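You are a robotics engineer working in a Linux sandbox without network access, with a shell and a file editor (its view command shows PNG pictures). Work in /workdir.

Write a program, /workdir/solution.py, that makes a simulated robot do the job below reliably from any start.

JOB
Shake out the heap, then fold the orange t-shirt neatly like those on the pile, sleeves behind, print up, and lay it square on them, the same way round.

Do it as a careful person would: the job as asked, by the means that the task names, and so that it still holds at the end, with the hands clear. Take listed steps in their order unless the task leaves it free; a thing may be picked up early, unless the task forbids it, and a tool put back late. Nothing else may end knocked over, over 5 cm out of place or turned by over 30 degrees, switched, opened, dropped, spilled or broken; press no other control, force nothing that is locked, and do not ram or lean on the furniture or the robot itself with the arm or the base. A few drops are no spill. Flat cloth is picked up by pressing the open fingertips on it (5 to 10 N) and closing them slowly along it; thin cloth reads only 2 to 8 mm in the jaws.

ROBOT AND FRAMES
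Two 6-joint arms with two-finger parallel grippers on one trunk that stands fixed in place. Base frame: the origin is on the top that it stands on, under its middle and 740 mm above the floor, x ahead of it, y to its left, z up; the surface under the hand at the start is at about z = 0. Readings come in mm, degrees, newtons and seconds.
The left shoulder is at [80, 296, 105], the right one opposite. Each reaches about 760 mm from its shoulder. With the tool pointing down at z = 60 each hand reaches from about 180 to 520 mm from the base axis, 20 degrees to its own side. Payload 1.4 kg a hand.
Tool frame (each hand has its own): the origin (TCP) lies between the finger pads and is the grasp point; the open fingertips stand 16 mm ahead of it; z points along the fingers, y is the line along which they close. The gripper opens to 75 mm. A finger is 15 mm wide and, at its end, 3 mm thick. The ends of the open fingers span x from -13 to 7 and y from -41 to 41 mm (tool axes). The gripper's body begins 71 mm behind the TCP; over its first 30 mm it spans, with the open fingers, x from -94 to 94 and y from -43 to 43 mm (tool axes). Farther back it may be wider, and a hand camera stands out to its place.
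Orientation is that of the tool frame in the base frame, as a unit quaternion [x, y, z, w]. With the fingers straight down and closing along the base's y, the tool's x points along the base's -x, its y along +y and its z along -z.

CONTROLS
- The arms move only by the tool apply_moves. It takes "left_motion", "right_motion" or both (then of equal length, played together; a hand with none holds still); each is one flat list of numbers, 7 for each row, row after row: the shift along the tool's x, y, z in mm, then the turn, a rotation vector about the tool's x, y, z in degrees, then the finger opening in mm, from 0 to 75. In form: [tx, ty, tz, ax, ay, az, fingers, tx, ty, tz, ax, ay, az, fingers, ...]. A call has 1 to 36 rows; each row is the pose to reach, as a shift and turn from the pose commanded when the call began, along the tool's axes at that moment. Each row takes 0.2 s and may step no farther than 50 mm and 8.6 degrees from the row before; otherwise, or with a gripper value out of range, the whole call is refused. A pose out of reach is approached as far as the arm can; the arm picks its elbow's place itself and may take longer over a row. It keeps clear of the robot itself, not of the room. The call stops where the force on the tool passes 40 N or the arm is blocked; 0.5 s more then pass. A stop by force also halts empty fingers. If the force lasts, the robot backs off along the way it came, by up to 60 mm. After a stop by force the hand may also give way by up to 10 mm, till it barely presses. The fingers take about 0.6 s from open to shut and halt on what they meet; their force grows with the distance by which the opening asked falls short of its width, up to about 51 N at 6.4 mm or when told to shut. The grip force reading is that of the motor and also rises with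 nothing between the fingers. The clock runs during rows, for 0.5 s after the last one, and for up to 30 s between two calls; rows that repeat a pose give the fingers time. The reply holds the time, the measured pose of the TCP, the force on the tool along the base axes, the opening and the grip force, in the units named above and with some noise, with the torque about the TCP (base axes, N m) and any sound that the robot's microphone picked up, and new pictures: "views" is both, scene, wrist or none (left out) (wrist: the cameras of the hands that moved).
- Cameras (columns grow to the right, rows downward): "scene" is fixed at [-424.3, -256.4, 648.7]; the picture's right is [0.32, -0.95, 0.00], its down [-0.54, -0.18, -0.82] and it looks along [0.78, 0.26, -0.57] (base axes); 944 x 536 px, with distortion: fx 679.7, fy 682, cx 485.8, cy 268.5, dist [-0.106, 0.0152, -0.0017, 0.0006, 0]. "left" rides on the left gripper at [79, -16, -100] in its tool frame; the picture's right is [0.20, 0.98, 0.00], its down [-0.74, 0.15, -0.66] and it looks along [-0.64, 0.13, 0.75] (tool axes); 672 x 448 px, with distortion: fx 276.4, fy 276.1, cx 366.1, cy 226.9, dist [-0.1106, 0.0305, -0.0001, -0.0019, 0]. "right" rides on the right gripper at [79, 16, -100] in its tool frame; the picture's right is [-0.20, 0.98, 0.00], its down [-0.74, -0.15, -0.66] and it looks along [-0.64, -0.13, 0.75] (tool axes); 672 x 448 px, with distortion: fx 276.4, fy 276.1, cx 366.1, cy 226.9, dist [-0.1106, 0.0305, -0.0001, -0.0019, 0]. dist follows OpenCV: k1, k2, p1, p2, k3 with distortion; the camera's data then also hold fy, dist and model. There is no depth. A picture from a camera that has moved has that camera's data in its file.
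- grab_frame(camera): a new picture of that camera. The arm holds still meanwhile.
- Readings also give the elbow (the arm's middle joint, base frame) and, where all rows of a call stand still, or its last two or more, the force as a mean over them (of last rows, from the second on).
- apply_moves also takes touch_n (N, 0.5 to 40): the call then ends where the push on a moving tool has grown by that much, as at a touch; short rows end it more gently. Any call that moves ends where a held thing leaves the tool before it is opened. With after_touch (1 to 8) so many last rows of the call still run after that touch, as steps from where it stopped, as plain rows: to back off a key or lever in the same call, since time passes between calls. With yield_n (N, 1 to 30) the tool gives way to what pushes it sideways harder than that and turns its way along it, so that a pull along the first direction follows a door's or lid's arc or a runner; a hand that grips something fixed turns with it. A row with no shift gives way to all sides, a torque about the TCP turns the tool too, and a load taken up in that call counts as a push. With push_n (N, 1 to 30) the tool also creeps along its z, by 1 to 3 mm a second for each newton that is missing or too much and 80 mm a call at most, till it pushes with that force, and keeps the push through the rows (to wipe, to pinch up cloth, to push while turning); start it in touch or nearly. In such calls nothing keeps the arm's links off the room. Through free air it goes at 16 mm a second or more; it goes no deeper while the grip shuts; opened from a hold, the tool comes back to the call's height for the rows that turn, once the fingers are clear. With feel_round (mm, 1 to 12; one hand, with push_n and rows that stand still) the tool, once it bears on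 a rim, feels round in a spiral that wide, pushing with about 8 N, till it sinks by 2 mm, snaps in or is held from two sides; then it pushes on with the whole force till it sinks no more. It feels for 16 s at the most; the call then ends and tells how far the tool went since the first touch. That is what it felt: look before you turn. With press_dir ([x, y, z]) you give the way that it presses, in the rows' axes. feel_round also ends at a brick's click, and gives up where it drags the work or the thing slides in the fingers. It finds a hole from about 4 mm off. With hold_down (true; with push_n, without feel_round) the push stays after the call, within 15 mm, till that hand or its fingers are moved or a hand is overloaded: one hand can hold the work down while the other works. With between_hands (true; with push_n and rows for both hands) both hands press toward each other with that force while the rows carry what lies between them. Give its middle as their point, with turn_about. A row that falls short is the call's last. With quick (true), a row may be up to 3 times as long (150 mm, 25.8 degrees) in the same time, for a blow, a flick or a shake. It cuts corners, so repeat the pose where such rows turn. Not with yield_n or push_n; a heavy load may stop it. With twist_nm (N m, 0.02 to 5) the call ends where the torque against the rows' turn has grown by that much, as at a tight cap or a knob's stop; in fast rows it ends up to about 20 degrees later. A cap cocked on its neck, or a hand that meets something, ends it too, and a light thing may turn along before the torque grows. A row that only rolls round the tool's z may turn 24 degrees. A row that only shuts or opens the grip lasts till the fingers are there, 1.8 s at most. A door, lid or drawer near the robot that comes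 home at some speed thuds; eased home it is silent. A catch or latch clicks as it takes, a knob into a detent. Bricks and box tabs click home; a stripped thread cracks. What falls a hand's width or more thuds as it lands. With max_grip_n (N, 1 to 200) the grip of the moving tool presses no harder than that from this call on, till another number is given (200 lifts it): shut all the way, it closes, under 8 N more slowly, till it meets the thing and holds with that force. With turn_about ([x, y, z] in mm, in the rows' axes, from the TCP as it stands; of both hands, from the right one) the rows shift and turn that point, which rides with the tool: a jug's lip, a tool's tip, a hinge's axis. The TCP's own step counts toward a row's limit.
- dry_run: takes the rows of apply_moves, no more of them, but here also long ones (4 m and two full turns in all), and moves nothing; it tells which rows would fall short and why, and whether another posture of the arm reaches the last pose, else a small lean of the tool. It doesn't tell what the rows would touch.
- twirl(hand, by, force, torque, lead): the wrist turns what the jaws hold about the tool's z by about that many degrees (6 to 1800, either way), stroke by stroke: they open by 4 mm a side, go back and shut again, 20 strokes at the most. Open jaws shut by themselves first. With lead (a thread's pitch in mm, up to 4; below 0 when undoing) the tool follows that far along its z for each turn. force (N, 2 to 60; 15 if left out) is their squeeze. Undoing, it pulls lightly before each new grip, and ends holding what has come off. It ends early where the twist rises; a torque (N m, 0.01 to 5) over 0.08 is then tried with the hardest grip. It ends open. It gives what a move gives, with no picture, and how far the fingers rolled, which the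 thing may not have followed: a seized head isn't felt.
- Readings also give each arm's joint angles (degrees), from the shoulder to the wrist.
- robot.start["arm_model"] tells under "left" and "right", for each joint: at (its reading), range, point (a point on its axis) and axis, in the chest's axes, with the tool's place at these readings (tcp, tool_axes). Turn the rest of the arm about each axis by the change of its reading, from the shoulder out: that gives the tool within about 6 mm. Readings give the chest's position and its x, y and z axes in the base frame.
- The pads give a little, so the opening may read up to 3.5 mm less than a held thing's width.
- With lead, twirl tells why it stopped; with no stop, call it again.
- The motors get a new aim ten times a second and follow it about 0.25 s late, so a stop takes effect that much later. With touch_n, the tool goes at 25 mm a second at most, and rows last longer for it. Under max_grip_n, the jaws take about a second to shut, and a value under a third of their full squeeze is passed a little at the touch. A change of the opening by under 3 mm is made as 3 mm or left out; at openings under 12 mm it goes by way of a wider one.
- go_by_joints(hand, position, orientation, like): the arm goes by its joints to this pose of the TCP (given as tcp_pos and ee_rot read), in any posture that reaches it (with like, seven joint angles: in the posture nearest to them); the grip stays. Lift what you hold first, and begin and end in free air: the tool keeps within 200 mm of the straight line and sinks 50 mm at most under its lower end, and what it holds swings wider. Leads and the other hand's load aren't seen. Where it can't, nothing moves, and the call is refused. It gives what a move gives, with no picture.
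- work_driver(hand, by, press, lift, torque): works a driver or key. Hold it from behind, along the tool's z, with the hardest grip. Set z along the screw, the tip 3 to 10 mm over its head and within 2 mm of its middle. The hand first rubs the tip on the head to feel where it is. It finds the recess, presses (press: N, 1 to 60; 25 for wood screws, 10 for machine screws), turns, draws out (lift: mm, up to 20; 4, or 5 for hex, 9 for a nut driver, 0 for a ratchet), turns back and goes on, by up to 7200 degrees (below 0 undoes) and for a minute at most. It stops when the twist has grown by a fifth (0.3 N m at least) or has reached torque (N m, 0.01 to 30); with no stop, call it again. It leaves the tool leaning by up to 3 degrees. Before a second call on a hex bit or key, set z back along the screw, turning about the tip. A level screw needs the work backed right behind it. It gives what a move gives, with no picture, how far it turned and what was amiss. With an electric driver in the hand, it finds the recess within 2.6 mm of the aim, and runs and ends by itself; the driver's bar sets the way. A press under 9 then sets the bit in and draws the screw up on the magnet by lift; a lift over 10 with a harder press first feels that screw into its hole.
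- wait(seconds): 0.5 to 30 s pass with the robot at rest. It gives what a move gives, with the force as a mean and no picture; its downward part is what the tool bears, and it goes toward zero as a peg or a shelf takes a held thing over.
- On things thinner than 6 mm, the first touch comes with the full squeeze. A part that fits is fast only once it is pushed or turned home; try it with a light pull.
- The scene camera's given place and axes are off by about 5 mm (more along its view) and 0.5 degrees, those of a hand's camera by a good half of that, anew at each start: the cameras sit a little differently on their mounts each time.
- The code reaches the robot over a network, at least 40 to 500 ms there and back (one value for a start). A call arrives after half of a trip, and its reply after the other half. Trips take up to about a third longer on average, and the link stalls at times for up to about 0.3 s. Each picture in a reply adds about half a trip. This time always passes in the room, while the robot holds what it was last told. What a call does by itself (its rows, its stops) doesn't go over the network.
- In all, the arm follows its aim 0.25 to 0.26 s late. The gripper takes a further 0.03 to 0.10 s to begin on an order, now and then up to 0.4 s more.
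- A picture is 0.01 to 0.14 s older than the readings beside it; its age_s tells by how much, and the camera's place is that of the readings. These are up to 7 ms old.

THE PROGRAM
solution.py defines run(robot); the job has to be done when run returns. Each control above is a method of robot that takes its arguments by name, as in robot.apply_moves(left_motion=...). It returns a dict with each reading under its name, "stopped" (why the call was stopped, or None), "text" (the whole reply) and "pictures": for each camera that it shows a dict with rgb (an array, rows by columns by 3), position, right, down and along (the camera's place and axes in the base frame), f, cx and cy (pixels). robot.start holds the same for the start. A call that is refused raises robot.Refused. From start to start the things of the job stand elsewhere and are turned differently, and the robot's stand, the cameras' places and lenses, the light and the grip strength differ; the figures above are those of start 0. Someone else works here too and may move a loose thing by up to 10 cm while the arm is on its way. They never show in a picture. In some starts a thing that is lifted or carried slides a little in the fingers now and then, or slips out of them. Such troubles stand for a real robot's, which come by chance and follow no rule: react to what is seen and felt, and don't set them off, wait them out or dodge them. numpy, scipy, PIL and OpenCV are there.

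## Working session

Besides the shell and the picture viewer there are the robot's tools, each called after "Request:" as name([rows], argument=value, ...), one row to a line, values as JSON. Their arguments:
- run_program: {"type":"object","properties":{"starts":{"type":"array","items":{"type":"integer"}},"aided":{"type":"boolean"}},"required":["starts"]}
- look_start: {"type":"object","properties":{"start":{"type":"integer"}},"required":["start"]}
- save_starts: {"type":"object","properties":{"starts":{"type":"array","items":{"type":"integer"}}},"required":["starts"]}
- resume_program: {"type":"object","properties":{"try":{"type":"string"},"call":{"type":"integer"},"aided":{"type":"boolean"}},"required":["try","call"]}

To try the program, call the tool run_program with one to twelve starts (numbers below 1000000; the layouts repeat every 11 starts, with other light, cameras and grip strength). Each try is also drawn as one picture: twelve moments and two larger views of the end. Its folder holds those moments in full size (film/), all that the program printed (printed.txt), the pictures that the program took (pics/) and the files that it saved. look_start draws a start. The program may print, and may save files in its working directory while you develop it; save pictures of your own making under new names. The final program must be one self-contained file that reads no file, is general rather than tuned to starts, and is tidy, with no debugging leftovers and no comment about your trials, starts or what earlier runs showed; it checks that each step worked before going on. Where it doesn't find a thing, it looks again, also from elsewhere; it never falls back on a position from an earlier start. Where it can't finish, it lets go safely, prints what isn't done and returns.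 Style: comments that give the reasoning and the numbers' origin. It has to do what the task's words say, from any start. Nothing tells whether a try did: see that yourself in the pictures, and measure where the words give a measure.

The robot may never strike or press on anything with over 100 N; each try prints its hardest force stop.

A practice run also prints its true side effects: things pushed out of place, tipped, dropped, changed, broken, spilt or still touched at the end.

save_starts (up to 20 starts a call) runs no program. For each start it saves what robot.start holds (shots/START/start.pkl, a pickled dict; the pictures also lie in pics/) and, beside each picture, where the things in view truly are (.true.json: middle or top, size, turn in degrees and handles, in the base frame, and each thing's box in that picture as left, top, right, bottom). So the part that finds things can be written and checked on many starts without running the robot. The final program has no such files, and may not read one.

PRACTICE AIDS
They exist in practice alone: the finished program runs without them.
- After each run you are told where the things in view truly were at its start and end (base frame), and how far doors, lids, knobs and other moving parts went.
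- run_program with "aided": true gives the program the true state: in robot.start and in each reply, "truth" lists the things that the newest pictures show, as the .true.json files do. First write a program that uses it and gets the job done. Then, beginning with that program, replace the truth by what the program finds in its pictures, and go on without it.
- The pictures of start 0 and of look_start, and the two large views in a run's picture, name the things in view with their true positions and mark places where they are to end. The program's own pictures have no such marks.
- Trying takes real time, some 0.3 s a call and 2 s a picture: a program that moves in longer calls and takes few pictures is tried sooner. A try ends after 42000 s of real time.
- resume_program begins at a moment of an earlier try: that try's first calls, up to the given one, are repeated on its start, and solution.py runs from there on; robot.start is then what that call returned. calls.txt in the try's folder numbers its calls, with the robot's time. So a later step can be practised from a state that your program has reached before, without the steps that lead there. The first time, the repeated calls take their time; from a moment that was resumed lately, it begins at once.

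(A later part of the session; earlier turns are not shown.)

```bash
cd /workdir; cat src/e_spread.py; cat src/f_pile.py
```

```text
# ---------------------------------------------------------------- shaking out

# The shirt, measured lying flat (mm): its body's width, and from the collar's tips to the print's middle.
BODY, PRINT_DOWN = 280.0, 126.0
PATIENCE = 1800.0           # seconds after which the shirt is not taken up again: some eighty handlings


class Flat:
    """What is seen of the hem, and of the yoke at the other end if the shirt lies open."""

    def __init__(self, sight):
        self.sight = sight
        self.hem, self.down, self.width, self.hem_misfit = sight.hem(widths=(240, 305))
        self.open = self.face_up = False
        if self.hem_misfit > 4.6 or sight.area < 72000:
            return
        # Either shoulder may be tucked under. A flat yoke fits to 2 or 3 mm, a crumpled one to 4 or more.
        self.top, self.up, misfit = min((sight.yoke(-self.down, YOKE[side * YOKE[:, 1] <= 70]) for side in (1, -1)),
                                        key=lambda fit: fit[2])
        emblem, area = sight.emblem()
        # The whole print covers 4000 mm2; a pleat may hide much of it.
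        self.face_up = area > 500 and np.linalg.norm(self.top - PRINT_DOWN * self.up - emblem) < 45
        self.open = misfit < (3.2 if self.face_up else 3.7) and (self.top - self.hem) @ self.up > 270 and (self.face_up or area <= 500)
        log('  flat: yoke %.1f print %.0f up %s length %.0f' % (misfit, area, self.face_up, (self.top - self.hem) @ self.up))  #D

    def at_shoulder(self, across):
        """A place to pinch on the shoulder, so far to the left of the collar's middle."""
        start = self.top - 100 * self.up + across * left_of(self.up)
        return self.sight.border(start, self.up) - 20 * self.up

    def at_hem(self, across):
        """A place to pinch on the hem, so far to the same side.

        It is measured from the nearer side edge; but an edge along the wall was held, and may be folded."""
        left = -left_of(self.down)
        side = -np.sign(left[0]) if abs(left[0]) > 0.7 else np.sign(across)
        aside = np.clip(side * (self.width - BODY) / 2 + across, 12 - self.width / 2, self.width / 2 - 12)
        return self.sight.border(self.hem - 45 * self.down + aside * left, self.down) - 18 * self.down


class Spreader(Hands):
    """Gets from a heap to a shirt that lies flat and print up."""

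    bite = 17.0         # how far from the outline a corner is pinched

    def best_grasps(self, grasps, turning=0.0):
        """The grasps, with either hand turned a little where it can't otherwise get there."""
        found = []
        for turns in sorted(itertools.product((0, 35, -35), repeat=len(grasps)), key=np.count_nonzero):
            tried = {h: (spot, closing + t) for (h, (spot, closing)), t in zip(grasps.items(), turns)}
            found.append((self.pinch_postures(tried, turning)[1] + 50 * np.count_nonzero(turns), tried))
            if found[-1][0] < 150:
                break
        return min(found, key=lambda f: f[0])

    def within_reach(self, spot):
        """The nearest place that is clear of the mast and of the wall."""
        return np.array([np.clip(spot[0], 100, self.room.far - 42), spot[1]])

    def corner_grasp(self, sight, corner):
        way = sight.inward(corner)
        return self.within_reach(corner + self.bite * way), heading(way) + 90

    def pair(self, grasps):
        return dict(zip(HANDS, sorted(grasps, key=lambda g: -g[0][1])))

    def floor(self, spot):
        """The height of what lies under the cloth here; None where that changes too near for a pinch."""
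        return 0.0

    def take(self, sight, point):
        """Pinches the shirt at the outline's point nearest to this one that a hand can get at. Returns that hand."""
        for corner in [point] + sorted(sight.outline[::12], key=lambda p: np.linalg.norm(p - point)):
            spot, closing = self.corner_grasp(sight, corner)
            if self.floor(spot) is None or sight.grid.read(sight.depth, spot[None]) < 4:
                continue
            for h in sorted(HANDS, key=lambda h: -SIDE[h] * spot[1]):
                cost, grasp = self.best_grasps({h: (spot, closing)})
                if cost < 200:
                    show(sight, 'take', [spot], spy=self.robot)  #D
                    self.pinch(grasp, hover=90, floor=self.floor(spot))
                    return h
        raise Trouble("no hand can get at the shirt")

    def spread_by(self, sight, corners):
        """Draws the shirt taut between two corners and lays it down with the rest trailing toward the wall."""
        grasps = self.best_grasps(self.pair([self.corner_grasp(sight, c) for c in corners]))[1]
        show(sight, 'spread', [g[0] for g in grasps.values()], spy=self.robot)  #D
        self.pinch(grasps)
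        line = Line(self)
        line.hang(290, 370, 445)
        log('span', line.span)  #D
        x, far = np.interp(line.span, [260, 440], [135, 185]), self.room.far - 50       # a long line has to clear the arms' feet
        line.lay([(far, 370), (far, 300), (x + 10, 90), (x, 14)])

    def lay_lengthwise(self, sight, grasps, keep_face=None):
        """Hangs the shirt by one end and lays it away from the robot.

        It is longer than the table is deep, so a pleat below the print takes up the rest. The same face
        stays up if the left hand takes the first grasp; `keep_face` tells whether that is wanted."""
        found = [self.best_grasps(dict(zip(HANDS, order))) + (order is grasps,) for order in (grasps, grasps[::-1])
                 if order[0][0][1] > order[1][0][1] - 120]
        grasps = min(found, key=lambda f: f[0] + 400 * (f[2] != keep_face))[1]
        show(sight, 'hem', [g[0] for g in grasps.values()], spy=self.robot)  #D
        self.pinch(grasps, opening=36)
        line, length = Line(self), 365.0
        line.hang(280, length + 35, BODY + 5)
        log('span', line.span)  #D
        self.shake(HANDS, 1)
        near, far = 122.0, self.room.far - 62
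        back = (length - 5 - (far - near)) / 2          # the pleat is three layers thick
        turn_at = near + 0.6 * length
        line.lay([(near, length), (near + 60, length - 60), (turn_at, 0.4 * length),
                  (turn_at - back, 0.4 * length - back), (far, 10)])

    def side_grasps(self, flat, at_shoulder, at_hem):
        """The cost, the grasps and the turn for hanging the shirt by a line along it, so far from its middle."""
        side = SIDE[self.lead]
        closing, turning = heading(flat.up) + 90, wrap(90 * side - heading(flat.up))
        grasps = {self.lead: (self.within_reach(flat.at_shoulder(side * at_shoulder)), closing),
                  OTHER[self.lead]: (self.within_reach(flat.at_hem(side * at_hem)), closing)}
        return *self.best_grasps(grasps, turning), turning

    def lay_crosswise(self, flat, at_shoulder, at_hem):
        """Hangs the shirt by a line along it, and lays it down turned over.

        It is laid away from the robot with its collar to the leading hand's side, and what lay beyond the line ends on top."""
        side, (_, grasps, turning) = SIDE[self.lead], self.side_grasps(flat, at_shoulder, at_hem)
        show(flat.sight, 'side%d' % at_shoulder, [g[0] for g in grasps.values()], [flat.top + YOKE @ [flat.up, left_of(flat.up)]], spy=self.robot); log('cost', _)  #D
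        self.pinch(grasps, opening=34, turning=turning)
        line, depth = Line(self), BODY / 2 + at_shoulder
        line.hang(260, depth + 100, 362)
        log('span', line.span)  #D
        self.shake(HANDS, 1, 60)
        # The lower sleeve hangs 70 mm below the body and has to trail from its first touch on. So first the
        # collar's end and then the hem's comes as near to the robot as that hand can at its height.
        line.lay([(147, depth + 72, 90 + 9 * side), (148, depth + 2, 90 - 4 * side), (self.room.far - 67, 10)], -8 * side)

    def trailing_corners(self, sight, spread):
        """Two corners to go on with, and whether they look like the ends of a hem.

        They are those on the wall's side. Where only one trails after a spread, or a sleeve does,
        the other is that end of the spread line which is farther from it."""
        x, y = sight.outline.T
        ends = [sight.corner(side * y - 1000 * (x > x.min() + 110)) for side in (1, -1)]
        start = max(x.max() - 130, max(ends[0][0], ends[1][0]) + 35 if spread else 0)
        if x.max() < start + 25:
            return None, False
        corners = [sight.corner(sight.outline @ unit([1.2, side]) - 1000 * (x < start)) for side in (1, -1)]
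        gap = np.linalg.norm(corners[0] - corners[1])
        # A trailing sleeve leaves a notch at the armpit; the hem's end has none.
        trailing = sight.outline[x > start].astype(np.float32)
        notch = max(cv2.pointPolygonTest(cv2.convexHull(trailing), tuple(map(float, p)), True) for p in trailing)
        log('  notch %.0f gap %.0f' % (notch, gap), 100 * sight.fill(corners))  #D
        if 235 < gap < 310 and notch < 17 and abs(corners[0][0] - corners[1][0]) < 95:
            return corners, True
        if np.ptp(x) > 255 and gap > 150:
            return corners, False
        tip = max(corners, key=lambda corner: corner[0])
        return [tip, max(ends, key=lambda end: np.linalg.norm(end - tip))], False

    def shake_out(self):
        """Hanging from any point, a shirt's lowest point is a corner; held by two corners it shows others.

        That leads from corner to corner to the hem, by which the whole shirt can be laid flat."""
        done, tail = [], None           # the steps since the shirt last hung from one hand, and the side it trailed to
        while self.reply["time"] < PATIENCE:
            sight = self.find_shirt()
            flat, ends, last = Flat(sight), sight.ends(), done[-1] if done else None
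            length = np.linalg.norm(ends[0] - ends[1])
            corners, hem_like = self.trailing_corners(sight, last == "spread") if last in ("spread", "lengthwise", "crosswise") else (None, False)
            log('  after', last, 'hem %.1f W %.0f area %.0f ends %.0f' % (flat.hem_misfit, flat.width, sight.area, length), hem_like)  #D
            across = (96, 88) if flat.face_up else (128, 128)
            ready = flat.open and self.side_grasps(flat, *across)[0] < 600
            if ready and flat.face_up:
                return flat
            fresh = last != "failed" and done[-2:] != ["lengthwise"] * 2 and done.count("lengthwise") < 4
            if time.time() - T0 > LIMIT: raise SystemError('wall limit')  #D
            try:
                if ready and last != "failed" and done.count("crosswise") < 3:
                    self.lay_crosswise(flat, *across)
                    done.append("crosswise")
                elif flat.hem_misfit < (3.6 if last in (None, "trail") else 4.6) and sight.area > 50000 and fresh:
                    grasps = [(self.within_reach(flat.at_hem(a)), heading(flat.down)) for a in (-118, 118)]
                    self.lay_lengthwise(sight, grasps, flat.face_up if flat.open else None)
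                    done.append("lengthwise")
                elif hem_like and fresh:
                    self.lay_lengthwise(sight, [self.corner_grasp(sight, c) for c in corners])
                    done.append("lengthwise")
                elif corners and done.count("spread") < 5 or last == "trail" and length > (385 if len(done) == 1 else 340):
                    self.spread_by(sight, corners or ends)
                    done.append("spread")
                else:
                    merit = SIDE[tail] * sight.outline[:, 1] if last == "trail" else np.linalg.norm(sight.outline - sight.centre, axis=1)
                    h = self.take(sight, sight.corner(merit))
                    self.trail(h)
                    done, tail = done + ["trail"] if last == "trail" else ["trail"], OTHER[h]
                self.bite = Spreader.bite
            except Missed:
                log('MISSED')  #D
                self.bite += 9
                if self.bite > 40:
                    done, self.bite = ["failed"], Spreader.bite
            except Trouble:
                log('TROUBLE', traceback.format_exc().splitlines()[-1])  #D
                tail = self.put_down()
                done = ["trail"] if tail else ["failed"]
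        raise Trouble("the shirt could not be laid flat")

    def put_down(self):
        """Lays down whatever the hands still hold. Returns the side to which it trails from one hand, if it does."""
        self.anchor()
        holding = [h for h in HANDS if self.arms[h].grip == 0 and self.holds(h)]
        idle = [h for h in HANDS if h not in holding]
        if idle:
            self.move({**{h: self.raised(h, max(self.arms[h].tip()[2], 80)) for h in idle}, "grip": 30.0})
        if len(holding) == 1:
            self.move({idle[0]: PARKED, "grip": OPEN})
            try:
                self.trail(holding[0])
                return idle[0]
            except Trouble:
                self.anchor()
        if holding:
            self.move({h: self.natural(h, (240, SIDE[h] * 130), 70) for h in holding})
            self.release(holding)
        return None


# ---------------------------------------------------------------- the pile

PILE_TOP = 41.0             # two folded shirts, from the parallax of their top

# The pushes to choose from: the course from the pile's heading, the length, and the turn on the way.
# Two fingertips 80 mm apart can steer the pile round a radius of 130 mm; 230 mm leaves a reserve.
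PUSHES = np.array([(side, length, share * min(np.degrees(length / 230), 34))
                   for side in range(0, 360, 90) for length in range(25, 400, 15) for share in np.linspace(-1, 1, 7)])

# Points round the robot's foot plates, its shoulders' columns and its mast.
FEET = np.array([[x, side * y] for side in (1, -1) for x, y in (
    (20, 400), (60, 400), (100, 400), (100, 350), (116, 300), (100, 250), (100, 200), (60, 200), (20, 200), (40, 40), (55, 0))], float)


def along_arcs(pose, push, share=1.0):
    """Where these shares of these pushes take a pose (x, y, heading)."""
    side, length, bend = push[..., 0], share * push[..., 1], share * push[..., 2]
    chord, course = length * np.sinc(bend / 360.0), np.radians(pose[..., 2] + side + bend / 2)
    return np.stack([pose[..., 0] + chord * np.cos(course), pose[..., 1] + chord * np.sin(course), pose[..., 2] + bend], -1)


class Pusher(Spreader):
    """Finds the pile, and slides it over the table with the open fingertips against its lowest shirt."""

    pile = None         # its pose when it was last seen
    half = None         # half its length and width
    load = None         # once the orange shirt hides the pile: its pose less the pile's

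    def floor(self, spot):
        if self.half is None:
            return 0.0
        up = direction(self.pile[2])
        outside = (np.abs([up, left_of(up)] @ (spot - self.pile[:2])) - self.half).max()
        return 0.0 if outside > 45 else PILE_TOP if outside < -25 else None

    def find_pile(self, guess):
        """Looks for the pile near the guessed pose, and then elsewhere."""
        up = direction(guess[2]) if len(guess) > 2 else None
        # A folded shirt is rounded, and its outline from above lies about two thirds up.
        colour, z = (blueness, PILE_TOP - 9) if self.load is None else (redness, PILE_TOP + 24)
        for sight in self.search(guess[:2], z, colour):
            box = Box(sight, up)
            show_box(self, sight, box, 'pile', z)  #D
            if box.fill > 0.8 and 140 < box.size.min() and box.size.max() < 240:
                pose = np.r_[box.centre, wrap(heading(box.up))]
                if self.load is None:
                    # The collar's low tips hardly count in the outline, which puts its middle 7 mm back.
                    self.pile, self.half = pose + xyz(7 * box.up, 0), box.size / 2 + [6, 3]
                else:
                    self.pile = pose - self.load
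                return
        raise Trouble("the pile is not to be seen")

    def cramped(self, poses, sides, keep_off):
        """By how much the pile, or the hand behind it, lacks room or reach along each row of poses."""
        room, xy = self.room, poses[..., :2]
        up, course = (np.moveaxis(direction(poses[..., 2] + turned), 0, -1) for turned in (0, sides[:, None]))
        tips = xy - (self.half[sides.astype(int) // 90 % 2, None, None] + 7) * course
        # Upright, the hand's body stands 100 mm back from its fingertips, and 56 mm to each side.
        body, body_size = tips - 100 * course, 56 * np.abs(left_of(course))
        size = self.half[0] * np.abs(up) + self.half[1] * np.abs(left_of(up))
        high, low = np.maximum(xy + size, body + body_size), np.minimum(xy - size, body - body_size)
        misses = [high[..., 0] + 12 - room.far, high[..., 1] + 15 - room.left, room.right + 15 - low[..., 1], -45 - tips[..., 0]]
        for point in np.vstack([FEET, keep_off]):
            misses.append(np.minimum(self.half[0] - np.abs(((point - xy) * up).sum(-1)),
                                     self.half[1] - np.abs(((point - xy) * left_of(up)).sum(-1))) + 6)
        radii = np.array([np.linalg.norm(tips - self.arms[h].base, axis=-1) for h in HANDS])
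        return np.maximum(np.max(misses, 0).max(1), np.maximum(165 - radii, radii - 550).max(2).min(0))

    def push_postures(self, pose, push):
        """The worst cost, the hand and the postures for one push, from 22 mm short of the pile on."""
        poses = np.vstack([along_arcs(pose, np.array([push[0], -22, 0])),
                           along_arcs(pose, push, np.linspace(0, 1, 2 + int(push[1] / 60)))])
        courses, found = poses[:, 2] + push[0], []
        tips = poses[:, :2] - (self.half[int(push[0]) // 90 % 2] + 7) * direction(courses).T
        # The fingers lean toward the pile, so that only their tips touch it, and more so under the orange shirt,
        # which may overhang. Their backs slope by 20 degrees.
        more = 0 if self.load is None else 9
        for h, (face, lean) in itertools.product(HANDS, ((180, -15 - more), (0, 35 + more))):
            outward = heading(tips[0] - self.arms[h].base)
            roll = wrap(courses[0] + face - outward)
            if abs(roll) > 135 or np.linalg.norm(tips - self.arms[h].base, axis=1).max() > 560:
                continue
            q = {OTHER[h]: PARKED, h: np.array([-SIDE[h] * outward, 5, 115, 50, 90, np.clip(SIDE[h] * roll, -110, 110)])}
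            path, worst = [], 0.0
            for tip, course in zip(tips, courses):
                axes, upright = tool(course + face, lean), tool(course + face, lean - 15 * np.sign(lean))

                def task(tcp, now):
                    # The tips lie level and square to the course; the lean may go, but by 15 degrees at most.
                    across = now[:, :, 1] @ np.array([xyz(direction(course), 0), [0, 0, 1]]).T
                    return np.hstack([reach(xyz(tip, 10), axes, (0, 0.15, 0))(tcp, now), 200 * across,
                                      np.maximum(turn_between(upright, now)[:, 1:2] * np.sign(lean), 0)])

                q, cost = self.solve({h: task}, q)
                path, worst = path + [q], max(worst, cost)
            found.append((worst, h, path))
        return min(found, key=lambda f: f[0], default=(np.inf, None, None))

    def plan_push(self, goal, slack, keep_off):
        """The first push of the best route of up to three, or None if none is worth it; `slack` weighs x, y and heading."""
        def miss(poses):
            return (((poses - goal) / slack) ** 2).sum(-1)

        effort = 1.6 + PUSHES[:, 1] / 500 + (PUSHES[:, 2] / 35) ** 2
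        poses, spent, routes, found = self.pile[None], np.zeros(1), np.zeros((1, 0), int), []
        for depth in range(3):
            ends, costs = along_arcs(poses[:, None], PUSHES), spent[:, None] + effort
            # All first and second pushes are followed up, but only the promising last ones.
            order = np.argsort(costs + miss(ends) * (depth == 2), axis=None)[:40000 if depth == 2 else None]
            before, push = np.unravel_index(order, costs.shape)
            # The pile may start in a tight place; then it only must not get tighter.
            tight = [self.cramped(along_arcs(poses[before, None], PUSHES[push, None], shares), PUSHES[push, 0], keep_off)
                     for shares in (np.linspace(0, 1, 7), np.zeros(1))]
            free = tight[0] <= np.clip(tight[1], 0, 8 * (depth == 0)) + 1
            poses, spent, routes = ends[before, push][free], costs[before, push][free], np.c_[routes[before], push][free]
            found += [((spent + miss(poses))[i], routes[i]) for i in np.argsort(spent + miss(poses))[:3000]]
            distinct = np.unique(np.round(poses / [14, 14, 5]), axis=0, return_index=True)[1]
            poses, spent, routes = poses[distinct], spent[distinct], routes[distinct]
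        tried = {}

        def within_reach(pose, push):
            key = tuple(np.round(np.r_[pose, push] / [25, 25, 8, 1, 40, 10]))            # near pushes fare alike
            if key not in tried and len(tried) < 150:
                tried[key] = self.push_postures(pose, push)[0] < 300
            return tried.get(key, False)

        for cost, route in sorted(found, key=lambda f: f[0]):
            starts = itertools.accumulate(PUSHES[route], along_arcs, initial=self.pile)
            if cost < miss(self.pile) and all(itertools.starmap(within_reach, zip(starts, PUSHES[route]))):
                log('  push plan', *PUSHES[route], '%.1f' % cost, len(tried))  #D
                return PUSHES[route[0]]
        return None

    def push(self, push):
        _, h, path = self.push_postures(self.pile, push)
        arm, course = self.arms[h], direction(self.pile[2] + push[0])

        def beside(q, way, back, z):
            return {h: (xyz(arm.tip(q)[:2] - back * way, z), arm.orientation(q)), "pace": 0.6}

        self.travel(self.postures({h: beside(path[0][h], course, 12, 130)[h]}, path[0]), OPEN)
        # The tips feel for the table and then keep 4 mm over it: the lowest shirt is 20 mm thick, with rounded sides.
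        if not self.move(beside(path[0][h], course, 6, 14), {**beside(path[0][h], course, 6, -4), "rows": 2}):
            level = arm.tip(self.joints(h))[2]
            log('level', level)  #D
            self.move(*[{**beside(q[h], course, 0, level + 4), "pace": 0.35} for q in path])
        shots(self, 'push')  #D
        self.anchor()
        self.go(*[beside(arm.q, direction(heading(course) + push[2]), 24, z) for z in (max(arm.tip()[2], 16), 130)])

    def slide(self, goal, slack, keep_off=np.zeros((0, 2))):
        """Slides the pile to the goal, and looks after each push where it has got to."""
        for _ in range(9):
            goal = np.array([*goal[:2], self.pile[2] + wrap(goal[2] - self.pile[2])])
            push = self.plan_push(goal, slack, keep_off) if np.linalg.norm((self.pile - goal) / slack) > 1.5 else None
            if push is None:
                break
            log('  expect', along_arcs(self.pile, push))  #D
            self.push(push)
            self.find_pile(along_arcs(self.pile, push))
        log('SLID', self.pile, 'goal', goal)  #D
        if np.abs((self.pile - goal) / slack).max() > 2.3:
            raise Trouble("the pile could not be slid to its place")
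```

```bash
cd /workdir; cat src/d_hands.py
```

```text
# ---------------------------------------------------------------- handling cloth

# Joint postures; the arms mirror each other, so one list does for both.
SURVEY = np.array([7.0, -20, 97, 83, 46, 102])      # camera 440 mm over the table's middle, looking down
PARKED = np.array([-2.0, -30, 100, 82, 90, 0])      # out of the other arm's way
LIFTED = np.array([-2.0, -35, 70, 70, 90, 0])       # and out of its view, should it have to look across
LOOKOUTS = np.array([[22.0, -8, 92, 84, 90, -60], [-5, -14, 102, 64, 90, 50]])      # the wrist rolled either way

SCOOP_TILT = 40.0       # as flat as the hand can lie before its body meets the table


class Hands(Mover):
    """Looks at cloth, pinches it, and carries it."""

    def __init__(self, robot):
        super().__init__(robot)
        self.wood = {}              # the table's colour, by camera
        self.eyes = HANDS           # the hands whose cameras are of use
        self.lead = "right"         # the hand on the side where the table is longer, and the pile can wait

    def settle_in(self):
        """Looks over the table from several postures, to learn its colour, its ends and the arms' errors."""
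        pictures = [self.picture(camera, data) for camera, data in self.robot.start["pictures"].items()]
        for q in (*LOOKOUTS, SURVEY):
            self.go(dict.fromkeys(HANDS, q), {"hold": HANDS, "rows": 2})
            pictures += [self.picture(h) for h in HANDS]
        pictures.append(self.picture("scene"))
        for camera in (*HANDS, "scene"):
            own = [p for p in pictures if (p.hand or "scene") == camera]
            self.wood[camera] = wood_colour(own)
            for p in own:
                p.wood = self.wood[camera]
        glare = {h: np.mean([(p.rgb[..., 0] > 250)[p.free > 0].mean() for p in pictures if p.hand == h]) for h in HANDS}
        self.eyes = [h for h in HANDS if glare[h] < max(0.55, min(glare.values()) + 0.01)]
        if calibrate(pictures, self.arms) < 50:
            raise Trouble("the cameras show too little of the table to guide the hands")
        measure_room(pictures, self.room)
        self.lead = "left" if self.room.left > -self.room.right else "right"
        log('calib', self.room.far, self.room.left, self.room.right, glare, self.eyes); save_state(self, pictures)  #D
        return [p for p in pictures if p.hand in (*self.eyes, None)]

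    def picture(self, camera, data=None):
        data = data or self.grab(camera)
        hand = camera if camera in HANDS else None
        p = Picture(data, hand, self.joints(hand) if hand else None)
        if hand:
            tcp, axes, _ = self.arms[hand].true_pose(p.q)
            p.place, p.axes = self.arms[hand].lens(tcp[0], axes[0])
        balls = [self.arms[h].balls(self.joints(h))[:9 if h == hand else None] for h in HANDS]
        p.free, p.wood = unhidden(p, np.vstack(balls + [self.room.fixed[:4]])), self.wood.get(camera)
        return p

    def grab(self, camera):
        reply = self.robot.grab_frame(camera=camera)
        self.reply = {**self.reply, **reply}
        return reply["pictures"][camera]

    def go(self, *steps, **options):
        """A move that is to run to its end.

        Where the robot won't follow, the rest is planned more cautiously, and at last as a single step."""
        why = self.move(*steps, **options)
        for self.room.caution, direct in ((8.0, False), (20.0, True)):
            if why == "out of reach":
                self.anchor()
                rest = [{key: value for step in self.unplayed for key, value in step.items()}] if direct else self.unplayed
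                why = self.move(*rest, **options)
        self.room.caution = 0.0
        if why:
            raise Trouble("a move was cut short: " + why)

    def natural(self, h, xy, z, yaw=None):
        """An easy pose at this place: leaning away from the arm's base the more the higher it is.

        With `yaw` the hand rolls, as far as it can, to close square to that heading."""
        outward = heading(np.asarray(xy) - self.arms[h].base)
        roll = 0.0 if yaw is None else np.clip(outward - yaw, -108, 108)
        return xyz(xy, z), tool(outward, np.interp(z, [80, 380, 540], [0, 50, 85])) @ turn([0, 0, roll])

    def yaw(self, h):
        """The hand's heading, square to its closing line, counted on from the arm's own without a wrap."""
        arm = self.arms[h]
        outward = heading(arm.tip()[:2] - arm.base)
        return outward + wrap(heading(arm.orientation()[:, 1]) - 90 - outward)

    def travel(self, goal, grip):
        """Takes empty hands to these postures: together, or one after the other where that keeps them apart."""
        def crowding(steps):
            q, worst = {h: self.arms[h].q for h in HANDS}, 0.0
            for step in steps:
                path = {h: np.linspace(q[h], step.get(h, q[h]), 12) for h in HANDS}
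                read = {h: self.arms[h].read_pose(path[h])[2] for h in HANDS}
                worst += sum(self.arms[h].crowding(path[h], self.arms[h].true_pose(path[h])[2], read[h], read[OTHER[h]]).max(1).sum()
                             for h in HANDS)
                q = {**q, **step}
            return worst + 20 * len(steps)

        orders = [[goal]] + [[{h: goal[h]}, goal] for h in goal] + [[{OTHER[h]: PARKED}, {h: goal[h]}, goal] for h in goal]
        self.go(*[{**step, "grip": grip} for step in min(orders, key=crowding)])

    def look_at(self, target, height=340.0, offset=(0, 0)):
        """A picture of the target from about so high over it, and so far to the side."""
        h = max(self.eyes, key=lambda h: SIDE[h] * target[1])
        arm = self.arms[h]
        lens_at = arm.lens_at + arm.mount_shift
        ray = turn(arm.mount_turn) @ arm.lens_axes @ unit([0, -0.42, 1.0])      # clear of the hand's own fingers

        def task(tcp, axes):
            place = tcp + axes @ lens_at
            return np.hstack([300 * (axes @ ray - unit(target - place)), (place - target - xyz(offset, height)) * [0.3, 0.3, 0.5]])

        outward = heading(target[:2] - arm.base)
        idle = LIFTED if SIDE[h] * target[1] < -150 else PARKED
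        found = [self.solve({h: task}, {h: np.array([-SIDE[h] * outward, -20, 100, 80, 90, roll]), OTHER[h]: idle})
                 for roll in (-90, 0, 90)]
        self.travel(min(found, key=lambda f: f[1])[0], OPEN)
        self.robot.wait(seconds=0.5)
        return self.picture(h)

    def survey(self, z=3.0):
        """The shirt as both hands see it from above, with further looks at what is hidden from there."""
        self.travel(dict.fromkeys(HANDS, SURVEY), OPEN)
        self.robot.wait(seconds=0.5)
        pictures = [self.picture(h) for h in self.eyes]
        if len(pictures) == 1:
            pictures.append(self.look_at(xyz((260, -80 * SIDE[self.eyes[0]]), 0), 400))
        for _ in range(2):
            sight = Sight(pictures, self.room, z)
            hidden = sight.unseen[sight.unseen[:, 0] > 90]          # nearer than that, no hand can pinch anyway
            if len(hidden) < 8:
                break
            spot = hidden[np.linalg.norm(hidden - sight.centre, axis=1).argmin()]
            pictures.append(self.look_at(xyz(spot, 0)))
        self.anchor()
        return Sight(pictures, self.room, z)

    def inspect(self, spot, z, colour):
        """A close look from above, from more sides where a part of the outline is hidden."""
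        pictures = []
        for offset in ((45, 20), (-50, -20), (0, 60)):
            pictures.append(self.look_at(xyz(spot, z), 340, offset))
            grid = Grid((spot[0] - 260, spot[0] + 260), (spot[1] - 260, spot[1] + 260), 2.0)
            sight = Sight(pictures, self.room, z, grid, colour)
            if len(pictures) > 1 and len(sight.unseen) < 25 and np.linalg.norm(sight.centre - spot) < 70:
                break
            spot = sight.centre
        self.anchor()
        return sight

    def search(self, guess, z, colour):
        """Yields close looks at what has this colour: first at the guessed place, then all along the table."""
        places = [np.array([230.0, y]) for y in np.linspace(self.room.right + 190, self.room.left - 190, 4)]
        for spot in [guess] + sorted(places, key=lambda place: abs(place[1] - guess[1])):
            try:
                yield self.inspect(spot, z, colour)
            except Trouble:
                self.anchor()

    def find_shirt(self):
        try:
            return self.survey()
        except Trouble:
            self.anchor()
        for sight in self.search(np.array([230.0, 560 * SIDE[self.lead]]), 10, redness):
            return sight
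        raise Trouble("the orange shirt is not to be seen on the table")

    def pinch_postures(self, grasps, turning=0.0):
        """The best postures for {hand: (spot, heading along which it closes)}, and their cost.

        Of a hand's two ways round, that one is preferred which leaves room for `turning` afterwards."""
        choices, parked = [], dict.fromkeys(HANDS, PARKED)
        for h, (spot, closing) in grasps.items():
            yaw = heading(spot - self.arms[h].base)
            # Each hand is first placed alone, leaning away from the other, so that they meet from their own sides.
            away = unit(spot - np.mean([s for s, _ in grasps.values()], 0))
            lean = turn(15 * np.cross([0, 0, 1], xyz(away, 0)))
            choices.append([(h, reach(xyz(spot, 0), tool(yaw + roll), (1.5, 0.2, 0.4)),
                             self.solve({h: reach(xyz(spot, 0), lean @ tool(yaw + roll))},
                                        {**parked, h: np.array([-SIDE[h] * yaw, 5, 115, 50, 90, np.clip(SIDE[h] * roll, -110, 110)])})[0][h],
                             0.01 * (yaw + roll + turning + 35 * SIDE[h]) ** 2)
                            for roll in wrap(closing + np.array([90, 270]) - yaw) if abs(roll) < 130])
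        found = []
        for choice in itertools.product(*choices):
            q, cost = self.solve({h: task for h, task, _, _ in choice}, {**parked, **{h: seed for h, _, seed, _ in choice}})
            found.append((cost + sum(twist for _, _, _, twist in choice), q, cost))
        return min(found, key=lambda f: f[0])[1:]

    def plan(self, path):
        """The worst cost and the postures along a path of {hand: (tip, axes, firmness)}, with each hand either way round."""
        options, parked = [], dict.fromkeys(HANDS, PARKED)
        for h, (tip, axes, _) in path[0].items():
            outward, own = heading(tip[:2] - self.arms[h].base), []
            # Each hand is first placed alone, leaning away from the other, so that they meet from their own sides.
            away = unit(xyz(tip - path[0].get(OTHER[h], path[0][h])[0], 0))
            lean = turn(30 * np.cross([0, 0, 1], away))
            for flip in (turn([0, 0, 0]), turn([0, 0, 180])):
                roll = wrap(heading((axes @ flip)[:, 1]) - 90 - outward)
                if abs(roll) < 140:
                    seed = np.array([-SIDE[h] * outward, 5, 115, 50, 90, np.clip(SIDE[h] * roll, -110, 110)])
                    own.append((h, flip, self.solve({h: reach(tip, lean @ axes @ flip)}, {**parked, h: seed})[0][h]))
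            options.append(own)
        found = []
        for choice in itertools.product(*options):
            tasks = [{h: reach(step[h][0], step[h][1] @ flip, step[h][2]) for h, flip, _ in choice} for step in path]
            solved = [self.solve(tasks[0], {**parked, **{h: seed for h, _, seed in choice}})]
            for task in tasks[1:]:
                solved.append(self.solve(task, solved[-1][0]))
            # Hands this close together have many poor ways of wedging, so each posture is also tried from the next.
            for k in reversed(range(len(path) - 1)):
                solved[k] = min(solved[k], self.solve(tasks[k], solved[k + 1][0]), key=lambda f: f[1])
            found.append((max(cost for _, cost in solved), [q for q, _ in solved]))
            log('  plan', [round(cost) for _, cost in solved])  #D
        return min(found, key=lambda f: f[0], default=(np.inf, None))

    def approach(self, hands, q, z, grip):
        """Brings the empty hands to the height z over these postures; two hands come in from farther apart."""
        above = self.postures({h: self.raised(h, z, q[h]) for h in hands}, q)
        tips = {h: self.arms[h].tip(above[h]) for h in hands}
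        apart = {h: 45 * unit(tips[h] - tips.get(OTHER[h], tips[h])) + [0, 0, 25] for h in hands}
        self.travel(self.postures({h: (tips[h] + apart[h], self.arms[h].orientation(above[h])) for h in hands}, above), grip)
        self.go({**{h: above[h] for h in hands}, "straight": True})

    def follow(self, hands, postures, pace):
        self.go(*[{**{h: q[h] for h in hands}, "straight": True} for q in postures], pace=pace)

    def raised(self, h, z, q=None):
        """The hand's pose with its fingertips at another height."""
        arm = self.arms[h]
        return xyz(arm.tip(q), z), arm.orientation(q)

    def shut(self, hands, poses, opening):
        """Closes the jaws in a second, while the hands follow poses(share closed, extra depth)."""
        # Rows that only shut the grip wait for the fingers, so the push is varied a little from row to row.
        # Cloth that slips along a closing finger is reported as lost, which ends the call: then go on closing.
        for _ in range(4):
            done = 1 - max(self.arms[h].grip for h in hands) / opening
            shares = [share for share in (0.17, 0.34, 0.51, 0.68, 1.0) if share > done + 0.05 or share == 1]
            rows = [{**poses(share, 2.5 * (k % 2)), "grip": opening * (1 - share)} for k, share in enumerate(shares, 1)]
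            if not self.move(poses(done, 0), *rows, {**poses(1, 0), "rows": 2}):
                return
        raise Trouble("the fingers could not close on the cloth")

    def pinch(self, grasps, opening=40.0, hover=60.0, turning=0.0, floor=0.0):
        """Presses the open fingertips on the cloth with 7 N (the arm gives 1 mm a newton) and closes them."""
        q, cost = self.pinch_postures(grasps, turning)
        if cost > 900:
            raise Trouble("the hands can't get at the cloth there")
        self.travel(self.postures({h: self.raised(h, floor + hover, q[h]) for h in grasps}, q), opening)
        self.go({**{h: self.raised(h, floor + 14, q[h]) for h in grasps}, "pace": 0.6},
                {**{h: self.raised(h, floor - 4, q[h]) for h in grasps}, "rows": 2})
        level = {h: self.arms[h].tip(self.joints(h))[2] for h in grasps}
        log('level', level)  #D
        self.shut(grasps, lambda share, more: {h: self.raised(h, level[h] - 7 - more, q[h]) for h in grasps}, opening)
        if not all(self.holds(h) for h in grasps):
            self.release(list(grasps))
            raise Missed("a pinch took no cloth")

    def scoop(self, edges, onward, bite, opening, floor=0.0):
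        """Takes folded edges {hand: (spot, way in)}: the lower finger slides under and the upper one comes down.

        Returns the postures for `onward`, the path that is to follow."""
        def pose(h, axes, depth, z, gap):
            across = axes[:, 1] * np.sign(axes[2, 1])             # from the lower finger to the upper one
            return xyz(edges[h][0] + depth * edges[h][1], z) + (gap / 2 + 2) * across, axes

        cost, postures = self.plan([{h: (*pose(h, tilted(-inward, SCOOP_TILT), depth, floor, gap), (1.0, 0.5, 0.6)) for h, (_, inward) in edges.items()}
                                    for depth, gap in ((-14, opening), (bite, 0))] + onward)
        if cost > 900:
            raise Trouble("the hands can't get at the folded shirt")
        hands, axes = list(edges), {h: self.arms[h].orientation(postures[0][h]) for h in edges}

        def poses(depth, z, gap):
            return {h: pose(h, axes[h], depth, z[h] if isinstance(z, dict) else z, gap) for h in hands}

        self.approach(hands, postures[0], floor + 85, opening)
        self.go({**poses(-14, floor + 12, opening), "pace": 0.6}, {**poses(-14, floor - 3, opening), "rows": 2})
        level = {h: self.arms[h].tip(self.joints(h))[2] - pose(h, axes[h], 0, 0, opening)[0][2] for h in hands}
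        log('level', level)  #D
        self.go({**poses(bite - 6, {h: level[h] - 4 for h in hands}, opening), "rows": 4})
        self.shut(hands, lambda share, more: poses(bite - 6 * (1 - share), {h: level[h] - 3 - more for h in hands}, opening * (1 - share)), opening)
        if not all(self.holds(h, 3.0) for h in hands):         # four layers and more read over 3.5 mm
            self.withdraw(hands, 45.0)
            raise Missed("the fingers did not get round all layers")
        return postures[2:]

    def withdraw(self, hands, opening=26.0):
        """Lets go of a scooped edge: the fingers come out along themselves, and only then rise."""
        poses = {h: (self.arms[h].tip(), self.arms[h].orientation()) for h in hands}
        self.go(*[{**{h: (tip - back * xyz(unit(axes[:2, 2]), 0) + [0, 0, rise], axes) for h, (tip, axes) in poses.items()},
                   "grip": opening, "rows": 3} for back, rise in ((0, 7), (38, 16), (48, 90))])

    def holds(self, h, least=0.7):
        """Empty jaws read 0, and one doubled layer reads 2 mm."""
        return self.reply[h + "_opening"] > least

    def check_hold(self, hands):
        for h in hands:
            if not self.holds(h):
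                raise Trouble("the %s hand holds no cloth" % h)

    def release(self, hands, opening=30.0, away=(0, 0), height=70.0):
        tips = {h: self.arms[h].tip() for h in hands}
        self.go({**{h: self.raised(h, tips[h][2] + 7) for h in hands}, "grip": opening, "rows": 3},
                {**{h: (xyz(tips[h][:2] + away, tips[h][2] + height), self.arms[h].orientation()) for h in hands}, "pace": 0.7})

    def shake(self, hands, times=2, drop=100.0):
        top = {h: self.arms[h].q for h in hands}
        low = self.postures({h: self.raised(h, self.arms[h].tip()[2] - drop) for h in hands},
                            {h: self.arms[h].q for h in HANDS})
        self.go(*[{h: low[h] for h in hands}, top] * times, {**top, "rows": 2}, quick=True)

    def hoist(self, h, goal):
        """Lifts the shirt till it hangs free over the goal. The hand goes round its base, and rises early on a long way."""
        arm = self.arms[h]
        *here, z = arm.tip()
        ways = np.array([here, goal]) - arm.base
        polar, steps = np.array([[np.linalg.norm(way), heading(way)] for way in ways]), []
        for share in np.linspace(0, 1, 5):
            radius, bearing = (1 - share) * polar[0] + share * polar[1]
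            spot = np.minimum(arm.base + radius * direction(bearing), [self.room.far - 70, np.inf])
            risen = share * max(1.0, np.linalg.norm(ways[1] - ways[0]) / 300)
            steps.append({h: self.natural(h, spot, max(z, np.interp(risen, [0, 0.5, 1], [130, 350, 510])))})
        self.go(*steps)
        self.check_hold([h])

    def trail(self, h, x=255.0):
        """Lets the shirt hang from one hand, shakes it, and trails it out along the table."""
        self.hoist(h, (x, 0))
        self.shake([h])
        self.check_hold([h])
        self.go(*[{h: self.natural(h, (x, SIDE[h] * y), z)} for y, z in ((-170, 410), (30, 170), (215, 20))])
        self.check_hold([h])
        self.release([h])


class Line:
    """The stretch of cloth between the two hands; they turn with it, so that it isn't twisted."""

    def __init__(self, hands):
        self.hands = hands
        left, right = (hands.arms[h].tip()[:2] for h in HANDS)
        self.centre, self.span = (left + right) / 2, np.linalg.norm(left - right)
        self.heading = 90 + wrap(heading(left - right) - 90)
        self.skew = {h: hands.yaw(h) - self.heading for h in HANDS}

    def at(self, centre, z, along=90.0, span=None):
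        half = (span or self.span) / 2 * direction(along)
        return {h: self.hands.natural(h, np.asarray(centre) + SIDE[h] * half, z, along + self.skew[h]) for h in HANDS}

    def hang(self, x, z, longest):
        """Lifts the line, turns it parallel to the wall, and draws it taut."""
        hands, goal = self.hands, np.array([x, 0.0])
        self.span = min(self.span, longest) - 20
        hands.go({h: hands.raised(h, 45) for h in HANDS},
                 self.at(0.7 * self.centre + 0.3 * goal, 0.55 * z, 0.7 * self.heading + 27), self.at(goal, z))
        hands.check_hold(HANDS)
        hands.move(self.at(goal, z, span=longest), touch_n=4.0)
        self.span = np.linalg.norm(np.subtract(*[hands.arms[h].tip(hands.joints(h)) for h in HANDS])) - 4
        hands.go(self.at(goal, z))
        hands.check_hold(HANDS)

    def lay(self, path, y=0.0):
        """Takes the line through these points (x, z and maybe a heading), with a pause for the swing at the first, and lets go."""
        steps = [{**self.at((x, y), *rest), "pace": 0.7} for x, *rest in path]
        self.hands.go(steps[0], {**steps[0], "rows": 2}, *steps[1:])
        self.hands.check_hold(HANDS)
        self.hands.release(HANDS)
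```

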